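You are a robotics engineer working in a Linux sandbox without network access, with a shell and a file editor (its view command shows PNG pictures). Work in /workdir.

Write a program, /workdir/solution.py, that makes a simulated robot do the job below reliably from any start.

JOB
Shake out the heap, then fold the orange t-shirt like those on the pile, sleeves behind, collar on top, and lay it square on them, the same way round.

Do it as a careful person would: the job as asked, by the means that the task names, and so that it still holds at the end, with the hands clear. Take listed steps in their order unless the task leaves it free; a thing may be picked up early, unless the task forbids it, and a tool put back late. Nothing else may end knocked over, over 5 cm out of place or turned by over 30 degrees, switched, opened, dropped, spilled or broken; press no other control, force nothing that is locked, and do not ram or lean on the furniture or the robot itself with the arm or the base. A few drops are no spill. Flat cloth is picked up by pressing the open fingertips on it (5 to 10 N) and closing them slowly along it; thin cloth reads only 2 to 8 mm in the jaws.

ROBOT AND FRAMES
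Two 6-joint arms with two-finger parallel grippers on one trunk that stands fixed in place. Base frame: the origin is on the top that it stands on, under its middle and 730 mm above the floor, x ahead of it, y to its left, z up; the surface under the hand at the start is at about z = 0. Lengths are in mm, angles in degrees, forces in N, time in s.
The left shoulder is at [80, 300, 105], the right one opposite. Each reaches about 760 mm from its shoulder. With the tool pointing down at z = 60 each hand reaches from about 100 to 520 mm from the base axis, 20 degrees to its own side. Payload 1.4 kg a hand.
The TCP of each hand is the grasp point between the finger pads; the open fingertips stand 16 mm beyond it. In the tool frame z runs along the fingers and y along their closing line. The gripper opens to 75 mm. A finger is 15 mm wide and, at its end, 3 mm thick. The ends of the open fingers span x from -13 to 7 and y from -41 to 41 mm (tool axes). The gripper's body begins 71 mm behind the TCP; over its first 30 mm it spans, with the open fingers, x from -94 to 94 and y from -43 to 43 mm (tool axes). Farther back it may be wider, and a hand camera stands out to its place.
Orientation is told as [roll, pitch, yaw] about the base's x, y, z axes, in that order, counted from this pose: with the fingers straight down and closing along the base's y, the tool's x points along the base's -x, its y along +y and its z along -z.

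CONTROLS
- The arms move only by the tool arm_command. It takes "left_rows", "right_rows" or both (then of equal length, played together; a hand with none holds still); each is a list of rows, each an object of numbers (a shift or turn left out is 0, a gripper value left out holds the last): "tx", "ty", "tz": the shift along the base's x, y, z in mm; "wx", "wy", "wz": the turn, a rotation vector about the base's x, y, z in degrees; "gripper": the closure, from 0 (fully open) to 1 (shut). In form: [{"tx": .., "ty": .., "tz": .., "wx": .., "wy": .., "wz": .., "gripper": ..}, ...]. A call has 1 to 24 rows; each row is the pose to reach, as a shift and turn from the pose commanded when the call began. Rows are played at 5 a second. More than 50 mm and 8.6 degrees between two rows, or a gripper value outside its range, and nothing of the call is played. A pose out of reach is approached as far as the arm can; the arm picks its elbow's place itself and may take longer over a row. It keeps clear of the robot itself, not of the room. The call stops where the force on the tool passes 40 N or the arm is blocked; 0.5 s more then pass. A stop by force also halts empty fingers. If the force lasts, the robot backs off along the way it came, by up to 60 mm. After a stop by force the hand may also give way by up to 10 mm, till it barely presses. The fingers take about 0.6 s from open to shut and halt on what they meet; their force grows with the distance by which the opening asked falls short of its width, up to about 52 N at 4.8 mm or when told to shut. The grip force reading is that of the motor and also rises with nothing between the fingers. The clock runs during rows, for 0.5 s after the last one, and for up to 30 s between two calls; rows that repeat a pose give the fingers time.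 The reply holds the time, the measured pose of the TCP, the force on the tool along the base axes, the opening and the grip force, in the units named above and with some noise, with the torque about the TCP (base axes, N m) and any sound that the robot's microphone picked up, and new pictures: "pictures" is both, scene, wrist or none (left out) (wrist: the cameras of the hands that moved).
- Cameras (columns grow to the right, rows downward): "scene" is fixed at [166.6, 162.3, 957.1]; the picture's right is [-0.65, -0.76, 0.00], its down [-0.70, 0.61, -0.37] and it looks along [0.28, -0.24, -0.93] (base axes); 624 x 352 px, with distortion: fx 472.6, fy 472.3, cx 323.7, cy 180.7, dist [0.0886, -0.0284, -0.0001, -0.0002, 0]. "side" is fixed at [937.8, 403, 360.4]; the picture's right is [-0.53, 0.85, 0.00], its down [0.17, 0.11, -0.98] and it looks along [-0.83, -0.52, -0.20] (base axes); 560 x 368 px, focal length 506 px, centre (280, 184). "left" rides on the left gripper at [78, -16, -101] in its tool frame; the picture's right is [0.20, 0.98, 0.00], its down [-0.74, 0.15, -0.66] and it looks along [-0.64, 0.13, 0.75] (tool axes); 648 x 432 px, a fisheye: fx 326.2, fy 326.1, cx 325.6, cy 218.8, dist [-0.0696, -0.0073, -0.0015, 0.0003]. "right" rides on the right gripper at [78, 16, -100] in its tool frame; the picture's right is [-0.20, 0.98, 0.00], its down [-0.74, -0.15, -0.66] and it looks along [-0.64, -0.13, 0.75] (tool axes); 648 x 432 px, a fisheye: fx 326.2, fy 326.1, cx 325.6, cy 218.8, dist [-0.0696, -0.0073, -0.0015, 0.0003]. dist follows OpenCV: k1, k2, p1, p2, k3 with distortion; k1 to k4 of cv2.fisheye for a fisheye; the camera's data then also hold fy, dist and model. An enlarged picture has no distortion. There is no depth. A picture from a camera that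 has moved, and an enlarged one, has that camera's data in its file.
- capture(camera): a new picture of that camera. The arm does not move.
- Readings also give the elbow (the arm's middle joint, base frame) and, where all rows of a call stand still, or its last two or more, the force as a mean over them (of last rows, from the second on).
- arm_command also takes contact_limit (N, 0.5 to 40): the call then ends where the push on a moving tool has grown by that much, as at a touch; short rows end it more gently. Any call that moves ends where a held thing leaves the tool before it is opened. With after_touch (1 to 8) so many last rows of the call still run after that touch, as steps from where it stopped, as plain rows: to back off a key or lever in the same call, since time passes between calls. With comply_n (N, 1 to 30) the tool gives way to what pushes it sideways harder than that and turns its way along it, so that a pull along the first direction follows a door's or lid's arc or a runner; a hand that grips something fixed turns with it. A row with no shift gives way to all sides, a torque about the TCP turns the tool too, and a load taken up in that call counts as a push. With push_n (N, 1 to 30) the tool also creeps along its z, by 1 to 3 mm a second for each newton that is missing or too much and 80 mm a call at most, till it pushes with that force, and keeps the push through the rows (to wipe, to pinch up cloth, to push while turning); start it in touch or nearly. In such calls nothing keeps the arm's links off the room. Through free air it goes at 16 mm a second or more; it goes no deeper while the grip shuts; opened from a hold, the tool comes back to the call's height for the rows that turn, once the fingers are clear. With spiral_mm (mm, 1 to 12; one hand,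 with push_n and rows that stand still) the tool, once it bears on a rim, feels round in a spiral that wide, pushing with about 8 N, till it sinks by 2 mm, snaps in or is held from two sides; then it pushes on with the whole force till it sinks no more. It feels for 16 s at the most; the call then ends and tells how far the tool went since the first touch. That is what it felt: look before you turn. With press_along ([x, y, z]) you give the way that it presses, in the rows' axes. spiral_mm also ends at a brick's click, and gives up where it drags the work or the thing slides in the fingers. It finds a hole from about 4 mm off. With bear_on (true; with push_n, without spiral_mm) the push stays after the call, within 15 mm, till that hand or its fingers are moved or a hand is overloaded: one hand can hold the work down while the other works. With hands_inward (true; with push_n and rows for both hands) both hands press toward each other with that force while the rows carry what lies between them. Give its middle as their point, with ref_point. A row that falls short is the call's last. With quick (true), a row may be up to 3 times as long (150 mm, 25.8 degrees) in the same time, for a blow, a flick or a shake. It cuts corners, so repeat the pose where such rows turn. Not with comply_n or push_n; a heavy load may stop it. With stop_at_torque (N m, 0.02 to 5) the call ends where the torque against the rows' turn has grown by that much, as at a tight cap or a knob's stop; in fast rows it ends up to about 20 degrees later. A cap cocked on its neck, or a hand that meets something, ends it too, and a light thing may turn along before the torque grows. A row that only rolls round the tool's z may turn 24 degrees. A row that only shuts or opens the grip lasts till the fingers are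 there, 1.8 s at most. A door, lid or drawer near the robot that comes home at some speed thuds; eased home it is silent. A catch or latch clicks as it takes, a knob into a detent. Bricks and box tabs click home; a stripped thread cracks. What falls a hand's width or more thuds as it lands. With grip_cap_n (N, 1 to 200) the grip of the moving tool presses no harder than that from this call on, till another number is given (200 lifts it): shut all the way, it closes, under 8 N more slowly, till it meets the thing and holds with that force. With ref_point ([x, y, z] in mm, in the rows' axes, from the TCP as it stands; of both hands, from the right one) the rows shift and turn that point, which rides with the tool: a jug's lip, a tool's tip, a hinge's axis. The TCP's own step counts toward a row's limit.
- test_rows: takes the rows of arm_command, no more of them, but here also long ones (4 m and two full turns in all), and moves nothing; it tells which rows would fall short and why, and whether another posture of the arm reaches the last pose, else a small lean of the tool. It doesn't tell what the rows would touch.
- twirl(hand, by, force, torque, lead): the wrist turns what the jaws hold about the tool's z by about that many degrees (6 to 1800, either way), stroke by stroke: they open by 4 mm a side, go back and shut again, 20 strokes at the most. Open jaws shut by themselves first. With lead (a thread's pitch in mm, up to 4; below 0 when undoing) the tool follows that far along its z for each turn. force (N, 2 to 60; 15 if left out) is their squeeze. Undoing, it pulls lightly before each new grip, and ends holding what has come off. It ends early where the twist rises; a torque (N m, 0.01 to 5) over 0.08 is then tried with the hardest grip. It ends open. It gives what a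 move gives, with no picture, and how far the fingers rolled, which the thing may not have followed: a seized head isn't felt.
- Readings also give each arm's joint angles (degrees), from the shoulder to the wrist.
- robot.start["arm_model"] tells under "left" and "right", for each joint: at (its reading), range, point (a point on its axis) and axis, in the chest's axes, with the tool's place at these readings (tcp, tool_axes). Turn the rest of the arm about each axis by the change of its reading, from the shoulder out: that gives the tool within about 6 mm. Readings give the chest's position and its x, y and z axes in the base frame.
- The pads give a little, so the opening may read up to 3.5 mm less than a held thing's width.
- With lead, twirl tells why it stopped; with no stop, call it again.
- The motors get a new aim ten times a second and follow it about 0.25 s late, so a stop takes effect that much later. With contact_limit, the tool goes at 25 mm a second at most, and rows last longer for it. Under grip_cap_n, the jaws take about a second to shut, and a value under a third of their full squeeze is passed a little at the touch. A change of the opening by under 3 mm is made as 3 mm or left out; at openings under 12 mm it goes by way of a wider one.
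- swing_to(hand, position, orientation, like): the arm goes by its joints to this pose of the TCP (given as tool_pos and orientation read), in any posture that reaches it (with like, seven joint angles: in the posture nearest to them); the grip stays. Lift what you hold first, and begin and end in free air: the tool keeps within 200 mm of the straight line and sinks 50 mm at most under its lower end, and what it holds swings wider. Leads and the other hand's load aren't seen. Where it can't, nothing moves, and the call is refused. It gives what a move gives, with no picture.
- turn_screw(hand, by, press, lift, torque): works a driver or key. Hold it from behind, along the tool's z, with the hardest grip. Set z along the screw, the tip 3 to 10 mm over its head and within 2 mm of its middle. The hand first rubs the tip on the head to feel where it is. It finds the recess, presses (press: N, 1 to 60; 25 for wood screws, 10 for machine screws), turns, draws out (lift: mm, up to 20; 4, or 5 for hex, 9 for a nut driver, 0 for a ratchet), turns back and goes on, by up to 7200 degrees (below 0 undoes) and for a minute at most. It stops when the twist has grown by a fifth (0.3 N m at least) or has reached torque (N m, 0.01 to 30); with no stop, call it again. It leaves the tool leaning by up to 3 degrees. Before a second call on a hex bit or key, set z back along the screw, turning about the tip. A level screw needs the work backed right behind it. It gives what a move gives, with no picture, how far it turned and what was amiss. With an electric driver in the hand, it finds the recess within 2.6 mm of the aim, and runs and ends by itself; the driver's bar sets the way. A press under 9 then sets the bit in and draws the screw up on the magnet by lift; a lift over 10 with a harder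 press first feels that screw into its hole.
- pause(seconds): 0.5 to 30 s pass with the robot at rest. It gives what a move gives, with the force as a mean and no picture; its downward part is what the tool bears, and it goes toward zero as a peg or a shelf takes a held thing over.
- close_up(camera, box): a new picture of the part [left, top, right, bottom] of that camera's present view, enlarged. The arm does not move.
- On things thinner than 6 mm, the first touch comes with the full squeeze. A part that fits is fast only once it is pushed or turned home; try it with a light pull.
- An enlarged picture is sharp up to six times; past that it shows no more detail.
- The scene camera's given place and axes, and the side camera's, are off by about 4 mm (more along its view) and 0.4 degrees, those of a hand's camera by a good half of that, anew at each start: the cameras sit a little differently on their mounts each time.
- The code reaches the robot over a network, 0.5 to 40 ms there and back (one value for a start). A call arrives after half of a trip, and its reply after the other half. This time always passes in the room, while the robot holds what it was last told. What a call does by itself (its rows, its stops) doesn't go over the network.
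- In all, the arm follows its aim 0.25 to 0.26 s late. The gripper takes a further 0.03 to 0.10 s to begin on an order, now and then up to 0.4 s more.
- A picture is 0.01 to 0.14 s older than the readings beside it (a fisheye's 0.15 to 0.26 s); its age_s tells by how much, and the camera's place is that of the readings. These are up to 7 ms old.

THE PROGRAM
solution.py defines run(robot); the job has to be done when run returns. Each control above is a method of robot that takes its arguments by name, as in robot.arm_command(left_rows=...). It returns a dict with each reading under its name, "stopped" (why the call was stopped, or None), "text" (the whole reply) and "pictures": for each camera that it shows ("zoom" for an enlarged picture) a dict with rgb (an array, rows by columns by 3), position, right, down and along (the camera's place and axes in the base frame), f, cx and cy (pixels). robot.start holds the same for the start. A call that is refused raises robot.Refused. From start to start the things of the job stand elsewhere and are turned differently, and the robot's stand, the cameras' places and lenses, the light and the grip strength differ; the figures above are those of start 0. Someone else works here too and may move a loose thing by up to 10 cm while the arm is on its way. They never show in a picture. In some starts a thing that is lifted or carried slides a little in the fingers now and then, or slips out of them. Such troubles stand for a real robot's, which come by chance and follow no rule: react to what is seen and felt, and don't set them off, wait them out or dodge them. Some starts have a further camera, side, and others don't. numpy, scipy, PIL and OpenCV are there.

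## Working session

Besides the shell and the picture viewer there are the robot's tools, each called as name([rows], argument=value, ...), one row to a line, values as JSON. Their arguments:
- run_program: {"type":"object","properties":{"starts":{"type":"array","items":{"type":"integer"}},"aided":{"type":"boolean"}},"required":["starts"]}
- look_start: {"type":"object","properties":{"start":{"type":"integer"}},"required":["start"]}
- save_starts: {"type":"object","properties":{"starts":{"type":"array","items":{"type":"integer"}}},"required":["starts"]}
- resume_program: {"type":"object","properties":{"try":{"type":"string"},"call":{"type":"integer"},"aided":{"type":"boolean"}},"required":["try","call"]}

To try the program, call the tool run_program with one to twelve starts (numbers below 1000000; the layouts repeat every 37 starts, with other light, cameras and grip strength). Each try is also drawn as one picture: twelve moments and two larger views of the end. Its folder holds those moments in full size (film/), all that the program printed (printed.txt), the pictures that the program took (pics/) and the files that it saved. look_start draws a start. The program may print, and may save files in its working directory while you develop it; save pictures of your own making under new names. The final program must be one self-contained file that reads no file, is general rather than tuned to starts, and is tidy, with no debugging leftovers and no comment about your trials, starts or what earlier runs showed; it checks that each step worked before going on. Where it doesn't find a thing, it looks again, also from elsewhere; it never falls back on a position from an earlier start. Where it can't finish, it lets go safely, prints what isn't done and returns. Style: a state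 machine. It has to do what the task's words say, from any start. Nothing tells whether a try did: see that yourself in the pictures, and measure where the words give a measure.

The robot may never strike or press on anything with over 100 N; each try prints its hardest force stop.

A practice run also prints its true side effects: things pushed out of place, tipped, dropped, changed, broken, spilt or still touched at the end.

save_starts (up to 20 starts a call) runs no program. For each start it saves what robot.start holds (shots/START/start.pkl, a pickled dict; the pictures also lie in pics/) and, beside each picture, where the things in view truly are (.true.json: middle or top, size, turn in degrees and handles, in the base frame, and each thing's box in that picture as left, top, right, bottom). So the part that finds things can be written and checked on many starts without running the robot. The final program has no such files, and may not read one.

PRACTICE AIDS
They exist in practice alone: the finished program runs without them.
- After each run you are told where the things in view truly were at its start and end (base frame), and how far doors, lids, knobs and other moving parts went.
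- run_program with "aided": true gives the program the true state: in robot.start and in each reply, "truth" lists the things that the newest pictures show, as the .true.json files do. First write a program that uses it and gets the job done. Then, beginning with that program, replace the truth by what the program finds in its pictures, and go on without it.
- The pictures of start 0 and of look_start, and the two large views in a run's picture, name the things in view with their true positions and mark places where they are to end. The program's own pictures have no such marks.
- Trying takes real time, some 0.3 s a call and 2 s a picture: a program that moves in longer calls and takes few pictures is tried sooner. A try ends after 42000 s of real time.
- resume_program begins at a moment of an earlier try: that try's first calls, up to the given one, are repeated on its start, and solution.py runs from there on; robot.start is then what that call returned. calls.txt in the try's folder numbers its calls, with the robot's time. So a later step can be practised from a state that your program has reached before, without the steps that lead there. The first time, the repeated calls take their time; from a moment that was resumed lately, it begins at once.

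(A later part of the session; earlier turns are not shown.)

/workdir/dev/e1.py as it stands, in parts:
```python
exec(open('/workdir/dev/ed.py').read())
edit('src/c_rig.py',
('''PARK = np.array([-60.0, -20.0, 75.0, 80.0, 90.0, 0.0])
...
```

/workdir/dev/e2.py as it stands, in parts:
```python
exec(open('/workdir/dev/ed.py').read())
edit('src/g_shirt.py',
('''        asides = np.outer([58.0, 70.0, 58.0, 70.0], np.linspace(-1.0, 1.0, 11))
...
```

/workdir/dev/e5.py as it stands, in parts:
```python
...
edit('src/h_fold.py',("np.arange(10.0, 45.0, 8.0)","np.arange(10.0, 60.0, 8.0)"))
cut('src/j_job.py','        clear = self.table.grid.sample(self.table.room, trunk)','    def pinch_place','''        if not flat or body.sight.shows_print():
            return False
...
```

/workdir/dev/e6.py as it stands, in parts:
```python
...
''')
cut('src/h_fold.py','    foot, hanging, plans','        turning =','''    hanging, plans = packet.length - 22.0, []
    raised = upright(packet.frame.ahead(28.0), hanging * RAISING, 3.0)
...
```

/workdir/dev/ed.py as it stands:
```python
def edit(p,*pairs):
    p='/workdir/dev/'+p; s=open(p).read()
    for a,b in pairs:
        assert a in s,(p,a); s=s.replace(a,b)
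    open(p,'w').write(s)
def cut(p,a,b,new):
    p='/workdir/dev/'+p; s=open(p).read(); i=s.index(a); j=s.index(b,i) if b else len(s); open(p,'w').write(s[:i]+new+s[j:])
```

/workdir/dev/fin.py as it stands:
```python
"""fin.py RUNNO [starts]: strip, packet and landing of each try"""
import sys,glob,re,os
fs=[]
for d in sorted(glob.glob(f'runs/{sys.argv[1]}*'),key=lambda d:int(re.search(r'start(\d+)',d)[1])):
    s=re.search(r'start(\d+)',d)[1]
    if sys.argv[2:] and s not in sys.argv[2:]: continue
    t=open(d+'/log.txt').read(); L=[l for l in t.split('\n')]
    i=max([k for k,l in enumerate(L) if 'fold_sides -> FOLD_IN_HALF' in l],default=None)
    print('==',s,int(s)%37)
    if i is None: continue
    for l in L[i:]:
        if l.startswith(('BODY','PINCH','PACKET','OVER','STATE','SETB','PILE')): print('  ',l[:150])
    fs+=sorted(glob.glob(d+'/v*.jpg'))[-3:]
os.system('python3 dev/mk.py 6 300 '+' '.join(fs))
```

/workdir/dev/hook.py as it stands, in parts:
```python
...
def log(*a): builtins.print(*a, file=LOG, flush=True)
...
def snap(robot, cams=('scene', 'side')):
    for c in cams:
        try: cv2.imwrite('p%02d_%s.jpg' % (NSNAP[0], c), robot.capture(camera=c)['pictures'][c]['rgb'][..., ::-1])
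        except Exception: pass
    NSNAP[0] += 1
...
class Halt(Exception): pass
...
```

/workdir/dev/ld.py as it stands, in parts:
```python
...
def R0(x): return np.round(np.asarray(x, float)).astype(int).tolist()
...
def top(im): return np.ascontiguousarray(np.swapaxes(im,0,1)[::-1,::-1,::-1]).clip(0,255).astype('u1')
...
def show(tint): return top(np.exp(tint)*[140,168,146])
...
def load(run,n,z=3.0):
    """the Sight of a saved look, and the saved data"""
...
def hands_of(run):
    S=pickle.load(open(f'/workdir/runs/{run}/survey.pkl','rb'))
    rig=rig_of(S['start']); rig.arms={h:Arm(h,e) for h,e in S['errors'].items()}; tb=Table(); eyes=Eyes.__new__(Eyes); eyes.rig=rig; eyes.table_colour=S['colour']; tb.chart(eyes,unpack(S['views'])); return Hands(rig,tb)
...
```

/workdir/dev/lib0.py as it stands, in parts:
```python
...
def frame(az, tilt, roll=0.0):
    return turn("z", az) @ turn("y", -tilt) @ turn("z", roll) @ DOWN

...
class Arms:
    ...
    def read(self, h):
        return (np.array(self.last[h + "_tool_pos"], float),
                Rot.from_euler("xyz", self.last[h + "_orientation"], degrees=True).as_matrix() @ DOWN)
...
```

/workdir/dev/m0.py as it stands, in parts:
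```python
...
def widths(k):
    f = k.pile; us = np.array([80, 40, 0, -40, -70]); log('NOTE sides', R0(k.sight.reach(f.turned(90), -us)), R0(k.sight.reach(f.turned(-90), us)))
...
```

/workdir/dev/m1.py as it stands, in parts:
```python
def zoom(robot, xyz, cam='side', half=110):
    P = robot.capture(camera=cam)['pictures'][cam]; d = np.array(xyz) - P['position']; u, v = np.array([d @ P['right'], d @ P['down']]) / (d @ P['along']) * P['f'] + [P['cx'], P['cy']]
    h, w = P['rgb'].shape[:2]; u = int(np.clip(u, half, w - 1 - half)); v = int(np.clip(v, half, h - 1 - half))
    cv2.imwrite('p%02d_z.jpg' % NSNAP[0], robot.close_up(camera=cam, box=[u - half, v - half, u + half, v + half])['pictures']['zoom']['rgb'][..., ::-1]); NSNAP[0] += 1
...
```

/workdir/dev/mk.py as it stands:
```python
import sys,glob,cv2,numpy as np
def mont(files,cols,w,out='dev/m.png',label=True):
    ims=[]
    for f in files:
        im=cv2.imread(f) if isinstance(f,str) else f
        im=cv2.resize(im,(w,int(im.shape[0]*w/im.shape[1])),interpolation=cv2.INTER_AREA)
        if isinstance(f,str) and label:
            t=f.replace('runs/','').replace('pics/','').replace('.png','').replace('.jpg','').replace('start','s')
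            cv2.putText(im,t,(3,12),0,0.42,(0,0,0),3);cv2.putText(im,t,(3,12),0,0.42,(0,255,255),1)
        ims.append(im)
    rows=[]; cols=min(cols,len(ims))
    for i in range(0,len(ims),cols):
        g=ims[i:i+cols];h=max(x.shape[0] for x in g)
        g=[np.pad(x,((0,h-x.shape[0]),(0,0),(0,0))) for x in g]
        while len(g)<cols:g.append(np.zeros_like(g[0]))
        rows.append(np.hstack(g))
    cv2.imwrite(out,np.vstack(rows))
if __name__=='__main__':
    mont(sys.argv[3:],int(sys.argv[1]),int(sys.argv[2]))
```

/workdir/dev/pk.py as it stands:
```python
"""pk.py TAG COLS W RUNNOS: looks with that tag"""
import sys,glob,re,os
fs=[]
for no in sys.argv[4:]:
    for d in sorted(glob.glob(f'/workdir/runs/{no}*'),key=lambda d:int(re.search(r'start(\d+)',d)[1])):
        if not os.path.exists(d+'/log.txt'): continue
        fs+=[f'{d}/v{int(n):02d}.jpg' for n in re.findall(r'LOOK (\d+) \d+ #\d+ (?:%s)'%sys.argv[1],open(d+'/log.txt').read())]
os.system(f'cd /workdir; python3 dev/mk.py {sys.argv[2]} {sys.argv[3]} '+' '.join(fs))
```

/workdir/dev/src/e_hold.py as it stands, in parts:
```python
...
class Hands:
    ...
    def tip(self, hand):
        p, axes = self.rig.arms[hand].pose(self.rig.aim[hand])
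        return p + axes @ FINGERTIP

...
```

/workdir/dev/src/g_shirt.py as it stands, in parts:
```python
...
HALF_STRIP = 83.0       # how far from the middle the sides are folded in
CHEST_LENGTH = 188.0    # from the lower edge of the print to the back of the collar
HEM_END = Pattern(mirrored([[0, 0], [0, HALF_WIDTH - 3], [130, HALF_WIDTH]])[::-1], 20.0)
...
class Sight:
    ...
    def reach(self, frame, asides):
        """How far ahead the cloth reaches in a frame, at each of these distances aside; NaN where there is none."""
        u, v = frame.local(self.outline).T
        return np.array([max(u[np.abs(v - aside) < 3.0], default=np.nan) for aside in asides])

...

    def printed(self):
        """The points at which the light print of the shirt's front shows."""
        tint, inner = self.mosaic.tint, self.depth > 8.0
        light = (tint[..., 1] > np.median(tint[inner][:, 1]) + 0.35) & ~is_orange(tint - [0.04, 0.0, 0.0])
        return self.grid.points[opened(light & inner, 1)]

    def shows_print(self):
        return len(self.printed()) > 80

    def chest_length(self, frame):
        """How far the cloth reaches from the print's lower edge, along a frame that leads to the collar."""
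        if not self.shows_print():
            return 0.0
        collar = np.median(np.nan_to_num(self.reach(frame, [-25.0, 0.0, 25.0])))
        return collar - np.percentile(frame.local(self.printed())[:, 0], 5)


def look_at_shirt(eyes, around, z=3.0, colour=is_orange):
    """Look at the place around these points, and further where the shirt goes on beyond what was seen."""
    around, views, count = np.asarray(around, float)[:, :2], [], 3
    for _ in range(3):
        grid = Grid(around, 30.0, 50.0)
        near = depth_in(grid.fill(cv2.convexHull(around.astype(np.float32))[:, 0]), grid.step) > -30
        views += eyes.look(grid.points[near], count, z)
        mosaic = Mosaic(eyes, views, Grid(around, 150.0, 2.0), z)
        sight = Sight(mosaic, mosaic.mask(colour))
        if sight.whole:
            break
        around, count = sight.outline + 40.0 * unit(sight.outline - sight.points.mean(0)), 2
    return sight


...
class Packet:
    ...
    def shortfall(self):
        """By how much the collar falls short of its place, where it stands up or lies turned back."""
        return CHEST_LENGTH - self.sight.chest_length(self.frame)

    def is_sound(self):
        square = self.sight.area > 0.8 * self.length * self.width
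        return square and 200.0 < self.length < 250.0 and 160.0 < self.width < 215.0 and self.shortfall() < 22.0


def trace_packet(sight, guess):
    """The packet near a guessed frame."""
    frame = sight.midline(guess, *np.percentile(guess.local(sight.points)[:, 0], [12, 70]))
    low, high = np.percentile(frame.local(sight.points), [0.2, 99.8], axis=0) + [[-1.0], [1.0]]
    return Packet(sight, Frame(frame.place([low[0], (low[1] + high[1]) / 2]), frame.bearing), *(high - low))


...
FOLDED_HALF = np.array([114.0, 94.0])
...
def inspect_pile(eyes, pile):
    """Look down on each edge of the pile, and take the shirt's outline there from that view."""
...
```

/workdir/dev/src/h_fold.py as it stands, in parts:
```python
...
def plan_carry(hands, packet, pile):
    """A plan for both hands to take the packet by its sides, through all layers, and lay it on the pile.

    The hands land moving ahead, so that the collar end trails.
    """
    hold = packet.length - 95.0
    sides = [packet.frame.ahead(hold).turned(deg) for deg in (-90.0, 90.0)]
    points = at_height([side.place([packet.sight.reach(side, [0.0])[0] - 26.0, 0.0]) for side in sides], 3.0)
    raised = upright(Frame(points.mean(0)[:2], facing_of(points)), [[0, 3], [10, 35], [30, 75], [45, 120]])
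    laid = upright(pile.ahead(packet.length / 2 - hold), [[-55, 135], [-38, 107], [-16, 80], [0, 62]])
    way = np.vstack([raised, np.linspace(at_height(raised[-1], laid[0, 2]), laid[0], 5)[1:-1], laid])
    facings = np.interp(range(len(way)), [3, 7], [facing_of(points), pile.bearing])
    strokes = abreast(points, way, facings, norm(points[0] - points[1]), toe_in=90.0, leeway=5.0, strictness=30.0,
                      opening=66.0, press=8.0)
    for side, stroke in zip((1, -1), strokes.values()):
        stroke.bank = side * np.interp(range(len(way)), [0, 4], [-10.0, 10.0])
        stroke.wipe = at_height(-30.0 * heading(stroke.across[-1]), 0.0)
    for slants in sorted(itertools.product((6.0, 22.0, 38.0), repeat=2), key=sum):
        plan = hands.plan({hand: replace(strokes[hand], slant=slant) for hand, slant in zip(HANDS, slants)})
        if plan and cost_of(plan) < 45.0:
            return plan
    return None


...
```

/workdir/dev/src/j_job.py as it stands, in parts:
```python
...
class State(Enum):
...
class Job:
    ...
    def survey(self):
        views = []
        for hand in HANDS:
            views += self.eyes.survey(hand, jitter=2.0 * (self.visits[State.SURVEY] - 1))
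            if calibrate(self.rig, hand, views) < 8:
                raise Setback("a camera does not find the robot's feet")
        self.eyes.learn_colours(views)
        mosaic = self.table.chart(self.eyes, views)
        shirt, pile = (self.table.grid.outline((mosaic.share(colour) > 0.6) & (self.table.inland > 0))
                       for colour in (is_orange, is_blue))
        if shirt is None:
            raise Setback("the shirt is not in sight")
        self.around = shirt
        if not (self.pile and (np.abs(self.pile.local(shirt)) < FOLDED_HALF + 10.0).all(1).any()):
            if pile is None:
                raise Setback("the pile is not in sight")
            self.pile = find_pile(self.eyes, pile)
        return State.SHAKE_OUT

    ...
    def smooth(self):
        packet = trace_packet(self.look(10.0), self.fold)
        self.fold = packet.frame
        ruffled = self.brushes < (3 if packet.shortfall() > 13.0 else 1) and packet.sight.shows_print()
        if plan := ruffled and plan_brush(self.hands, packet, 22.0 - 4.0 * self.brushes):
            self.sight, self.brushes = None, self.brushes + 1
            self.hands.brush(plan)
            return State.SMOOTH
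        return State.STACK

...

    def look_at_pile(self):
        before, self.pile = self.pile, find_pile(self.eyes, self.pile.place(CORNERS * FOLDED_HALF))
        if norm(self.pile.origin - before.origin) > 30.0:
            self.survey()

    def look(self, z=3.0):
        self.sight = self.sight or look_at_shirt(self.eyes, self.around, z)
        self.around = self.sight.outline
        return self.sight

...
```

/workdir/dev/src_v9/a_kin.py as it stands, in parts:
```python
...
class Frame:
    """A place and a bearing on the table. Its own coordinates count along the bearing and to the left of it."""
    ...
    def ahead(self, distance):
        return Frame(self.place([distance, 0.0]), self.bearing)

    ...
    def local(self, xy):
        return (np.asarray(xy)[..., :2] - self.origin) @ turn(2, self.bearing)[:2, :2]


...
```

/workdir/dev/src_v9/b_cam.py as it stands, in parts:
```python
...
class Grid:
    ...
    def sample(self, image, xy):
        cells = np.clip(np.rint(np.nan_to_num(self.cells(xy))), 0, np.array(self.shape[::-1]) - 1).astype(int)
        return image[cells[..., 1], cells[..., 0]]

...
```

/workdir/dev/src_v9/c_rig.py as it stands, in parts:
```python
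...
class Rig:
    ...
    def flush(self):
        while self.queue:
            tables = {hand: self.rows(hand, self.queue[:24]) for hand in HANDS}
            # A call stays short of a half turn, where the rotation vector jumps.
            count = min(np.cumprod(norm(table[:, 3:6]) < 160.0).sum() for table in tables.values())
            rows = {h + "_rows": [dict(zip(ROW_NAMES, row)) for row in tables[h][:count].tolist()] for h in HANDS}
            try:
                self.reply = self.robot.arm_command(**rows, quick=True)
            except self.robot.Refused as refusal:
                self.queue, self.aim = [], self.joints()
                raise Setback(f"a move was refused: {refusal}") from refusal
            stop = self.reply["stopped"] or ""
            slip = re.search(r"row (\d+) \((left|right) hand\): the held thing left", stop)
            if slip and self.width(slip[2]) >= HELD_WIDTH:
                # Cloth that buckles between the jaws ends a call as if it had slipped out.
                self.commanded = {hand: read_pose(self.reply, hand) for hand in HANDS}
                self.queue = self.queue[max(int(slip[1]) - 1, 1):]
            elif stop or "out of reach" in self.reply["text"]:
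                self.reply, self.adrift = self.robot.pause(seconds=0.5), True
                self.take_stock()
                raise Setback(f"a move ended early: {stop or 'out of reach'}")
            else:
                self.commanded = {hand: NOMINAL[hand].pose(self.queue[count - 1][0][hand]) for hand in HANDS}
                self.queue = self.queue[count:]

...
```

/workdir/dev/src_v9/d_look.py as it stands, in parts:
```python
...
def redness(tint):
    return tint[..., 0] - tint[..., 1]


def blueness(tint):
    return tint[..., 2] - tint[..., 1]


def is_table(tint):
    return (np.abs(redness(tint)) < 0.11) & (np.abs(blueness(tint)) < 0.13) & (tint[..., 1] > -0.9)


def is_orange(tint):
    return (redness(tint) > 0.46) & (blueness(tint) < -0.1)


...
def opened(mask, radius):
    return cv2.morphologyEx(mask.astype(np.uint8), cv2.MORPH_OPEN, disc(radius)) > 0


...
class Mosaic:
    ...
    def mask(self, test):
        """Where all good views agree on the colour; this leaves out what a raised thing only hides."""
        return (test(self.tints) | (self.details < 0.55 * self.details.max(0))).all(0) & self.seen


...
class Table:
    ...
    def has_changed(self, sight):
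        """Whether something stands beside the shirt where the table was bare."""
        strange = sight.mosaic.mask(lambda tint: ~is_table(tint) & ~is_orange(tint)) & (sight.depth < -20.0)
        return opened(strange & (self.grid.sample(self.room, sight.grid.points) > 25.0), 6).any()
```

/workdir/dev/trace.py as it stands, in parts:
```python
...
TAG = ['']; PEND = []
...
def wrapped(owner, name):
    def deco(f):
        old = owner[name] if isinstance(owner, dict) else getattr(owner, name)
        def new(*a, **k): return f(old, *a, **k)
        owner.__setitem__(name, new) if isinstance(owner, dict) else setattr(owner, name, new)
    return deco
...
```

View /workdir/dev/m.png

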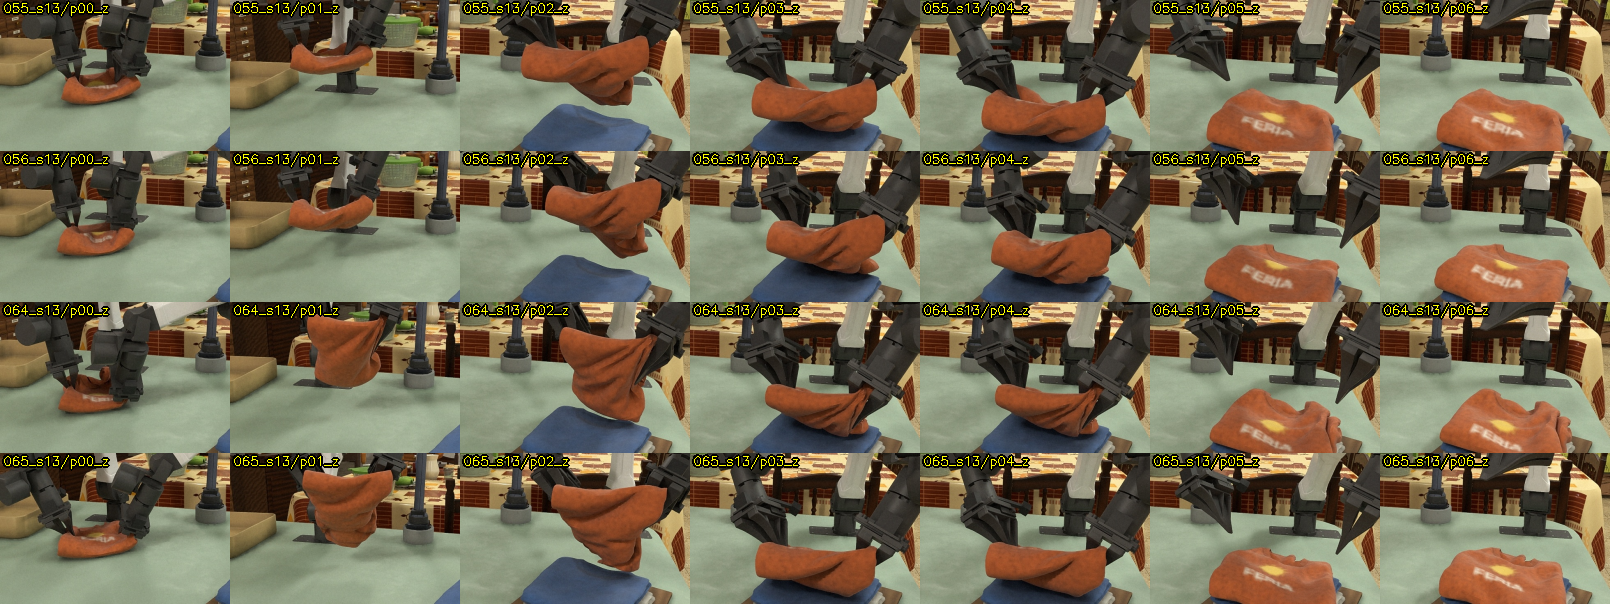

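```bash
cd /workdir; grep -h "out of reach" runs/0[3-7]*/log.txt | cut -c1-700 | head -12; grep -hc "out of reach" runs/0[3-7]*/log.txt | paste -sd+ | bc; grep -h SETBACK runs/04[0-5]*/log.txt runs/066*/log.txt | cut -c1-110 | sort | uniq -c | sort -rn | head -20
```

```text
  #287 t=506.1 (+3.0, 20 rows, real 3619) l [489, 18, 223] F[2, -1, 1] w51.8 r [149, -410, 442] F[0, 0, 1] w51.4  ODD ['right hand out of reach, approached as far as the arm can: row 6 (row 6: joint 4 at its end (1 is at the shoulder); short by 54.0 mm and 11.0 degrees)']
SETBACK stack a move ended early: out of reach
  #87 t=101.0 (+5.1, 24 rows, real 126) l [199, -242, 155] F[0, -1, 1] w45.0 r [390, -264, 133] F[-2, 0, -2] w45.4  ODD ['left hand out of reach, approached as far as the arm can: row 14 (row 14: the arm would meet the other arm; short by 12.0 mm and 1.0 degrees)']
SETBACK spread_by_tips a move ended early: out of reach
SETBACK shake_out a move ended early: out of reach
  #88 t=104.0 (+3.0, 11 rows, real 176) l [203, -248, 126] F[0, 3, -1] w40.1 r [391, -264, 108] F[0, -1, 0] w40.1  ODD ['left hand out of reach, approached as far as the arm can: row 9 (row 9: the arm would meet the other arm; short by 13.0 mm and 0.0 degrees)']
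  #379 t=665.5 (+3.5, 24 rows, real 4508) l [194, 336, 440] F[0, 0, 1] w45.4 r [440, -487, 219] F[-3, 0, -3] w45.2  ODD ['left hand out of reach, approached as far as the arm can: row 6 (row 6: joint 4 at its end (1 is at the shoulder); short by 58.0 mm and 12.0 degrees)']
SETBACK spread_by_hem a move ended early: out of reach
SETBACK shake_out a move ended early: out of reach
  #494 t=890.9 (+3.9, 23 rows, real 5815) l [139, -226, 48] F[0, 3, 10] w44.5 r [167, -335, 22] F[2, -2, 8] w44.5  ODD ["left hand out of reach, approached as far as the arm can: row 17 (row 17: the arm would meet the robot's body; short by 5.0 mm and 1.0 degrees)"]
SETBACK fold_hem a move ended early: out of reach
  #506 t=918.6 (+3.7, 24 rows, real 5920) l [130, -218, 48] F[-1, 3, 10] w44.8 r [164, -326, 21] F[3, -2, 14] w45.2  ODD ["left hand out of reach, approached as far as the arm can: row 16 (row 16: the arm would meet the robot's body; short by 15.0 mm and 3.0 degrees)"]
     66 SETBACK shake_out a shirt is not where it was
      4 SETBACK fold_sides a hand is empty
      1 SETBACK stack a move ended early: stopped in row 21 (left hand): the force on the tool passed its limit at 40 
      1 SETBACK stack a move ended early: out of reachbash: bc: command not found
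```

```bash
cd /workdir; grep -h "out of reach" runs/0[4-7]*/log.txt | cut -c1-500; grep -h "passed its limit" -B3 runs/066*/log.txt | cut -c1-420
```

```text
  #346 t=644.8 (+1.4, 7 rows, real 3359) l [384, 238, 74] F[-2, 0, -1] w28.4 r [387, 84, 91] F[0, 0, 1] w32.8  ODD ["right hand out of reach, approached as far as the arm can: row 1 (row 1: the arm can't take that pose from this posture; short by 0.0 mm and 3.0 degrees)"]
SETBACK stack a move ended early: out of reach
PILE [517, 101] 4.3 ('truth at', [3, 0], -1.3)
PINCH [('l', (0, -20, 0), (45, 20, 0), 93.5), ('r', (0, -20, -15), (0, -20, -30), 17.7)]
  #198 t=315.1 (+5.3, 10 rows, real 1306) l [340, -217, 170] F[-3, 3, -1] w66.0 r [295, -510, 206] F[2, 0, 2] w65.8  
  #199 t=319.7 (+4.6, 24 rows, real 1337) l [248, -350, 48] F[0, 0, 0] w34.8 r [340, -485, 25] F[-1, 2, 0] w34.1 STOPPED stopped in row 21 (left hand): the force on the tool passed its limit at 40 N (the readings are from after the stop); the commanded pose is now the measured one ODD ['stopped in row 21 (left hand): the force on the tool passed its limit at 40 N (the readings are from after the stop); the commanded 
SETBACK stack a move ended early: stopped in row 21 (left hand): the force on the tool passed its limit at 40 N (the readings are from after the stop); the commanded pose is now the measured one
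```

```bash
cd /workdir/dev; cat > /tmp/e.py <<'E'
exec(open('ed.py').read())
edit('src/c_rig.py',('''            if slip and self.width''','''            shortfalls = re.findall(r"short by ([\\d.]+) mm and ([\\d.]+) degrees", self.reply["text"])
            if slip and self.width'''),
('''elif stop or "out of reach" in self.reply["text"]:''','''elif stop or (np.array(shortfalls, float) > 4.0).any():'''))
cut('src/g_shirt.py','    def printed(self):','def look_at_shirt','''    def printed(self):
        """A mask of the light print on the shirt's front: a dot with lettering under it."""
        tint, inner = self.mosaic.tint, self.depth > 8.0
        return inner & (tint[..., 1] > np.median(tint[inner][:, 1]) + 0.35) & ~is_orange(tint - [0.04, 0.0, 0.0])

    def shows_print(self):
        return self.printed().sum() > 100

    def chest_length(self, frame):
        """How far the cloth reaches beyond the lower edge of the printed dot, along a frame that leads to the collar."""
        dot = opened(self.printed() & (blueness(self.mosaic.tint) < -0.35), 2)
        if dot.sum() < 40:
            return 0.0
        collar = np.median(np.nan_to_num(self.reach(frame, [-25.0, 0.0, 25.0])))
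        return collar - np.percentile(frame.local(self.grid.points[dot])[:, 0], 5)


''')
edit('src/g_shirt.py',('CHEST_LENGTH = 188.0    # from the lower edge of the print to','CHEST_LENGTH = 138.0    # from the lower edge of the printed dot to'))
edit('src/h_fold.py',('hold = packet.length - 95.0','hold = min(packet.length - 95.0, 135.0)'),('pile.ahead(packet.length / 2 - hold)','pile.ahead(packet.length / 2 + 7.0 - hold)'),('[-10.0, 10.0]','[-10.0, 15.0]'))
edit('src/j_job.py',('''        if not (self.pile and (np.abs(self.pile.local(shirt)) < FOLDED_HALF + 10.0).all(1).any()):''','''        if not (self.pile and self.covers_pile(shirt)):'''),
('''        packet = trace_packet(self.look(10.0), self.fold)
        if not packet.is_sound():''','''        packet = trace_packet(self.look(10.0), self.fold)
        if self.covers_pile(packet.sight.points):
            return State.SQUARE_UP
        if not packet.is_sound():'''),
('''    def look_at_pile(self):''','''    def covers_pile(self, points):
        return (np.abs(self.pile.local(points)) < FOLDED_HALF + 10.0).all(1).any()

    def look_at_pile(self):'''))
E
python3 /tmp/e.py; grep -n "def blueness" -A2 src/*.py; cd ..; cat > dev/t42.py <<'E'
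exec(open('/workdir/dev/t40.py').read().split("if __name__")[0])
for no in ['045','066','056','067','068','069','07']:
  for d in sorted(glob.glob(f'/workdir/runs/{no}*')):
    f=None
    for l in open(d+'/log.txt'):
        if m:=re.match(r'PACKET \[(-?\d+), (-?\d+)\] (\S+)',l): f=Frame(np.array([float(m[1]),float(m[2])]),float(m[3]))
        if f and (m:=re.match(r'LOOK (\d+)',l)):
            s,D=load(d.split('/')[-1],int(m[1]),10.); p=trace_packet(s,f); f=None; print(d.split('/')[-1],m[1],R0([p.length,p.width,p.shortfall()]),p.is_sound(),end=' | ')
E
python3 dev/t42.py
```

```text
src/d_look.py:17:def blueness(tint):
src/d_look.py-18-    return tint[..., 2] - tint[..., 1]
src/d_look.py-19-
045_start10 11 [195, 204, 56] False | 045_start13 7 [183, 208, 48] False | 045_start15 8 [193, 197, 22] False | 045_start18 8 [191, 204, 26] False | 045_start2 11 [185, 198, 47] False | 045_start25 8 [247, 220, -20] False | 045_start6 10 [189, 196, 54] False | 045_start7 12 [196, 203, 21] False | 045_start8 9 [228, 204, -4] True | 066_start104 9 [229, 194, -9] True | 066_start106 9 [195, 194, 35] False | 066_start76 10 [190, 190, 29] False | 066_start77 8 [187, 189, 34] False | 066_start78 17 [239, 196, -5] True | 066_start80 10 [194, 205, 138] False | 066_start81 16 [186, 204, 58] False | 066_start81 17 [211, 233, 30] False | 066_start84 8 [226, 199, -10] True | 066_start84 9 [223, 205, -2] True | 066_start91 9 [181, 189, 40] False | 066_start92 10 [183, 194, 138] False | 066_start99 8 [203, 192, 7] True | 056_start13 0 [237, 202, -6] True | 067_start13 0 [210, 195, 1] True | 068_start13 1 [212, 200, 13] True | 069_start13 1 [205, 197, 47] False | 070_start13 1 [218, 191, 21] True | 071_start13 1 [222, 195, 33] False | 072_start13 0 [196, 195, -2] False | 073_start13 0 [196, 197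, -3] False | 073_start13 1 [212, 196, -9] True | 073_start13 2 [212, 193, -2] True | 
```

```bash
cd /workdir/dev; cat > /tmp/e.py <<'E'
exec(open('ed.py').read())
edit('src/g_shirt.py',('CHEST_LENGTH = 138.0','CHEST_LENGTH = 142.0'),('self.shortfall() < 22.0','self.shortfall() < 25.0'),('200.0 < self.length < 250.0','197.0 < self.length < 254.0'))
edit('src/j_job.py',('shortfall() > 13.0','shortfall() > 16.0'))
E
python3 /tmp/e.py; cat > x2.py <<'E'
CAP = 4200
@wrapped(Job, 'shake_out')
def _(old, self):
    if time.time() - SPY[0].t0 > 2700 or self.fold: raise Halt('slow')
    return old(self)
@wrapped(Job, 'square_up')
def _(old, self):
    TAG[0] = 'square_up'
    widths(inspect_pile(self.eyes, self.pile)); snap(SPY[0]); raise Halt('checked')
@wrapped(Hands, 'let_go')
def _(old, self, plan):
    if TAG[0] in ('stack', 'fold_in_half'):
        try: zoom(SPY[0], np.mean([self.tip(h) for h in plan], 0))
        except Exception: pass
    return old(self, plan)
E
cd ..; python3 dev/tfake.py 0 flat 2>&1 | tail -5; python3 dev/build.py m0,trace,m1,x2
```

```text
SETBACK fold_sides the shirt clings to a finger
BODY [190, -199] 0 len 389 k 2.0 [149, 147, 147, 146, 192, 214, 232] [149, 147, 145, 146, 194, 216, 234]
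PINCH [('r', (0, 0, 0), (0, 0, 0), 0.0)] [0]
SETBACK fold_sides the shirt clings to a finger
```

run_program(starts=[111,112,113,114,116,118,120,121,126,129,137,144], aided=true)

```text
start 111: the simulator could not run this start; take another

start 112: the simulator could not run this start; take another

start 113: the simulator could not run this start; take another

start 114: the simulator could not run this start; take another

start 116: the simulator could not run this start; take another

start 118: the simulator could not run this start; take another

start 120: the simulator could not run this start; take another

start 121: the simulator could not run this start; take another

start 126: the simulator could not run this start; take another

start 129: the simulator could not run this start; take another

start 137: the simulator could not run this start; take another

start 144: the simulator could not run this start; take another
```

```bash
cd /workdir; sed -i "s/'OVER','STATE','SETB','PILE')/'OVER','SETB','NOTE','BRUSH','HALT')/" dev/fin.py; python3 dev/fin.py 074; python3 dev/pk.py "smooth|stack" 6 270 074
```

```text
== 111 0
== 112 1
== 113 2
== 114 3
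== 116 5
== 118 7
== 120 9
== 121 10
== 126 15
== 129 18
== 137 26
== 144 33Traceback (most recent call last):
  File "/workdir/dev/mk.py", line 19, in <module>
    mont(sys.argv[3:],int(sys.argv[1]),int(sys.argv[2]))
    ~~~~^^^^^^^^^^^^^^^^^^^^^^^^^^^^^^^^^^^^^^^^^^^^^^^^
  File "/workdir/dev/mk.py", line 12, in mont
    for i in range(0,len(ims),cols):
             ~~~~~^^^^^^^^^^^^^^^^^
ValueError: range() arg 3 must not be zero
Traceback (most recent call last):
  File "/workdir/dev/mk.py", line 19, in <module>
    mont(sys.argv[3:],int(sys.argv[1]),int(sys.argv[2]))
    ~~~~^^^^^^^^^^^^^^^^^^^^^^^^^^^^^^^^^^^^^^^^^^^^^^^^
  File "/workdir/dev/mk.py", line 12, in mont
    for i in range(0,len(ims),cols):
             ~~~~~^^^^^^^^^^^^^^^^^
ValueError: range() arg 3 must not be zero
```

View /workdir/dev/m.png

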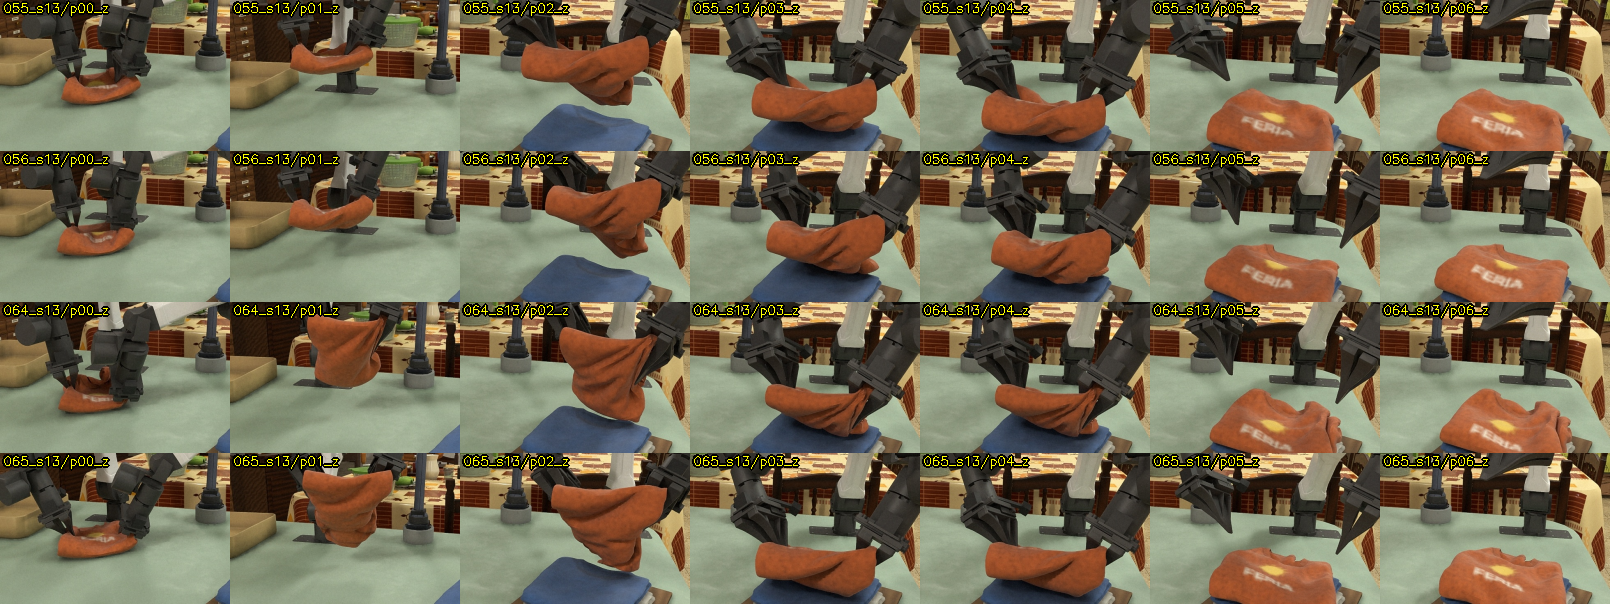

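```bash
cd /workdir; ls -la runs/074_start111 runs/074_start144; for s in 111 114 144; do tail -n 4 runs/074_start$s/log.txt | cut -c1-250; cat runs/074_start$s/printed.txt | tail -5; done; df -h /workdir /tmp | cat; free -g; du -sh runs; ps aux --sort=-rss | head -5 | cut -c1-160
```

```text
runs/074_start111:
total 9340
drwxr-xr-x   4 agent agent    4096 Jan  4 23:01 .
drwxr-xr-x 217 agent agent   12288 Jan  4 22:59 ..
drwxr-xr-x   2 agent agent    4096 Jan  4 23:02 .link
-rw-r--r--   1 agent agent    5510 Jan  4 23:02 log.txt
-rw-r--r--   1 agent agent  387074 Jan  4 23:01 look00.pkl
drwxr-xr-x   2 agent agent    4096 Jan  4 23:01 pics
-rw-r--r--   1 agent agent       0 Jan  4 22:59 printed.txt
-rw-r--r--   1 agent agent  101413 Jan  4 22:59 solution.py
-rw-r--r--   1 agent agent 9022026 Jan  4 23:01 survey.pkl
-rw-r--r--   1 agent agent   15103 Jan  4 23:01 v00.jpg

runs/074_start144:
total 10264
drwxr-xr-x   4 agent agent    4096 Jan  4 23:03 .
drwxr-xr-x 217 agent agent   12288 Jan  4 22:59 ..
drwxr-xr-x   2 agent agent   12288 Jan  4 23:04 .link
-rw-r--r--   1 agent agent   13698 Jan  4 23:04 log.txt
-rw-r--r--   1 agent agent  502169 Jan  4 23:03 look00.pkl
drwxr-xr-x   2 agent agent   12288 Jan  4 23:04 pics
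-rw-r--r--   1 agent agent       0 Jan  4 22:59 printed.txt
-rw-r--r--   1 agent agent  101413 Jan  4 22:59 solution.py
-rw-r--r--   1 agent agent 9826513 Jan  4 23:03 survey.pkl
-rw-r--r--   1 agent agent   14728 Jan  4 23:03 v00.jpg
  #85 t=94.9 (+2.3, 9 rows, real 116) l [178, 501, 341] F[1, 0, -1] w0.0 r [490, -398, 252] F[-1, 1, -1] w0.0  
LOOK 0 0 #86 spread_by_tips  call 86 area 26072 {'own_corners': [[386, -284, 2], [380, -221, 1], [374, -143, 1], [458, -262, 1]], 'neck': [379, -210, 51], 'top_z': 102, 'lies_open': 0.2}
PINCH [('r', (15, -20, 0), (15, -10, 0), 6.9), ('l', (-15, -40, 0), (-15, -10, 0), 8.8)] [0, 0]
  #87 t=101.9 (+7.0, 24 rows, real 162) l [278, -247, 37] F[-1, 3, -1] w44.7 r [470, -249, 27] F[-2, 0, 0] w44.6  
  #86 t=98.3 (+1.3, 4 rows, real 119) l [180, 504, 344] F[0, 0, 0] w0.0 r [556, -309, 282] F[-2, -1, -1] w0.0  
LOOK 0 0 #87 spread_by_tips  call 87 area 25988 {'own_corners': [[418, -305, 2], [417, -242, 1], [417, -164, 1], [492, -288, 1]], 'neck': [417, -230, 51], 'top_z': 102, 'lies_open': 0.2}
PINCH [('r', (15, -30, 0), (15, 0, 0), 6.7), ('l', (-30, -40, 0), (-30, 0, 0), 9.3)] [0, 0]
  #88 t=105.1 (+6.8, 24 rows, real 184) l [332, -246, 15] F[0, -4, 6] w45.2 r [506, -276, 18] F[0, -1, 5] w44.8  
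  #216 t=235.4 (+2.8, 11 rows, real 280) l [177, 507, 342] F[0, 0, -1] w0.0 r [-43, -465, 266] F[2, -1, 1] w0.0  
  #217 t=237.6 (+2.2, 8 rows, real 282) l [177, 507, 342] F[0, 0, 1] w0.0 r [-7, -506, 347] F[-1, -1, 0] w0.0  
  #219 t=240.3 (+2.7, 11 rows, real 285) l [177, 507, 342] F[1, 0, -1] w0.0 r [273, -282, 427] F[0, 0, 1] w0.0  
  #221 t=241.9 (+1.6, 5 rows, real 287) l [177, 507, 342] F[0, 0, -1] w0.0 r [246, -204, 279] F[-1, -1, 0] w0.0  
Filesystem      Size  Used Avail Use% Mounted on
/dev/vda        252G  9.4G   72G  12% /
/dev/vda        252G  9.4G   72G  12% /
               total        used        free      shared  buff/cache   available
Mem:               3           0           3           0           0           3
Swap:              0           0           0
7.6G	runs
USER       PID %CPU %MEM    VSZ   RSS TTY      STAT START   TIME COMMAND
root         1  0.3  0.4  68892 16604 ?        S<Ll Jan03   6:05 /process_api --firecracker-init --addr 0.0.0.0:2024 --max-ws-buffer-size 32768 --block-local-co
agent      685  0.0  0.1   6064  5120 ?        Ss   Jan03   0:01 bash /dev/fd/3
agent    19971  0.0  0.1   7112  4224 ?        R    23:04   0:00 ps aux --sort=-rss
```

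```bash
cd /workdir; dmesg 2>/dev/null | tail -5; for d in runs/074*; do echo "$d: $(tail -n1 $d/log.txt | cut -c1-60)"; done; grep -v "^  #" runs/074_start144/log.txt | cut -c1-220
```

```text
runs/074_start111:   #87 t=101.9 (+7.0, 24 rows, real 162) l [278, -247, 37] F[
runs/074_start112:   #89 t=106.7 (+7.0, 24 rows, real 187) l [269, -250, 34] F[
runs/074_start113:   #89 t=105.1 (+1.3, 4 rows, real 300) l [252, -202, 24] F[0
runs/074_start114:   #88 t=105.1 (+6.8, 24 rows, real 184) l [332, -246, 15] F[
runs/074_start116:   #86 t=97.5 (+2.7, 11 rows, real 262) l [298, -178, 22] F[0
runs/074_start118:   #89 t=102.2 (+0.8, 1 rows, real 245) l [289, -121, 23] F[-
runs/074_start120:   #88 t=100.1 (+0.7, 1 rows, real 262) l [237, -181, 19] F[0
runs/074_start121:   #87 t=98.2 (+1.6, 5 rows, real 274) l [363, -238, 30] F[-2
runs/074_start126:   #91 t=107.9 (+0.8, 1 rows, real 268) l [269, -110, 21] F[2
runs/074_start129:   #90 t=110.9 (+5.3, 24 rows, real 227) l [185, -218, 27] F[
runs/074_start137:   #92 t=111.9 (+0.9, 1 rows, real 292) l [250, -88, 17] F[0,
runs/074_start144:   #221 t=241.9 (+1.6, 5 rows, real 287) l [177, 507, 342] F[
PILE [514, 145] -11.5 ('truth at', [1, 1], -1.5)
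STATE survey -> SHAKE_OUT call 79 t 87 real 107 cpu 4.3
STATE shake_out -> SURVEY call 87 t 97 real 118 cpu 0.2
LOOK 0 0 #87 survey  call 87 area 26136 {'own_corners': [[457, -249, 2], [457, -312, 1], [454, -390, 1], [383, -264, 1]], 'neck': [456, -324, 51], 'top_z': 102, 'lies_open': 0.19}
PILE [514, 145] -11.4 ('truth at', [1, 0], -1.6)
STATE survey -> SHAKE_OUT call 167 t 184 real 217 cpu 3.0
STATE shake_out -> SURVEY call 167 t 184 real 217 cpu 0.0
```

```bash
cd /workdir; cat > dev/t43.py <<'E'
exec(open('/workdir/dev/ld.py').read())
run='074_start144'; s,D=load(run,0); H=hands_of(run); t=H.table
strange = s.mosaic.mask(lambda tint: ~is_table(tint) & ~is_orange(tint)) & (s.depth < -20.0); ok=t.grid.sample(t.room, s.grid.points) > 25.0
m=opened(strange&ok,6); print(m.sum(), s.mosaic.tint[m].mean(0).round(2).tolist() if m.any() else 0, s.mosaic.details[:,m].mean(1).round(2).tolist() if m.any() else 0)
a=show(s.mosaic.tint); b=top(np.dstack([strange,ok,m])*255); cv2.imwrite('/workdir/dev/m.png',np.hstack([a,b]))
E
python3 dev/t43.py; grep -n "def is_table" -A3 dev/src/d_look.py
```

```text
286 [0.28, 0.14, 0.23] [0.0, 0.61, 0.0]
21:def is_table(tint):
22-    return (np.abs(redness(tint)) < 0.11) & (np.abs(blueness(tint)) < 0.13) & (tint[..., 1] > -0.9)
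23-
24-
```

View /workdir/dev/m.png

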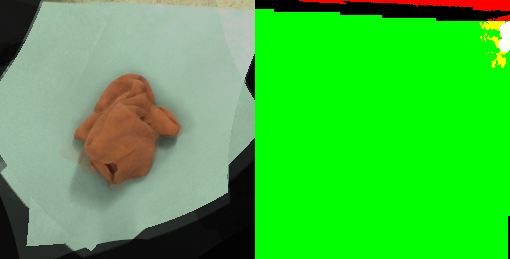

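```bash
cd /workdir/dev; cat > /tmp/e.py <<'E'
exec(open('ed.py').read())
edit('src/d_look.py',('''        """Whether something stands beside the shirt where the table was bare."""
        strange = sight.mosaic.mask(lambda tint: ~is_table(tint) & ~is_orange(tint)) & (sight.depth < -20.0)
        return opened(strange & (self.grid.sample(self.room, sight.grid.points) > 25.0), 6).any()''',
'''        """Whether something stands beside the shirt where the table was bare."""
        strange = sight.mosaic.mask(lambda tint: (np.abs(redness(tint) - blueness(tint)) > 0.3) & ~is_orange(tint))
        was_bare = self.grid.sample(self.room, sight.grid.points) > 25.0
        return opened(strange & was_bare & (sight.depth < -20.0), 6).any()'''))
edit('src/j_job.py',("        self.around = shirt\n","        self.around, self.sight = shirt, None\n"))
E
python3 /tmp/e.py; cd ..; rm -rf runs/074*; python3 dev/build.py m0,trace,m1,x2
```

```text
(no output)
```

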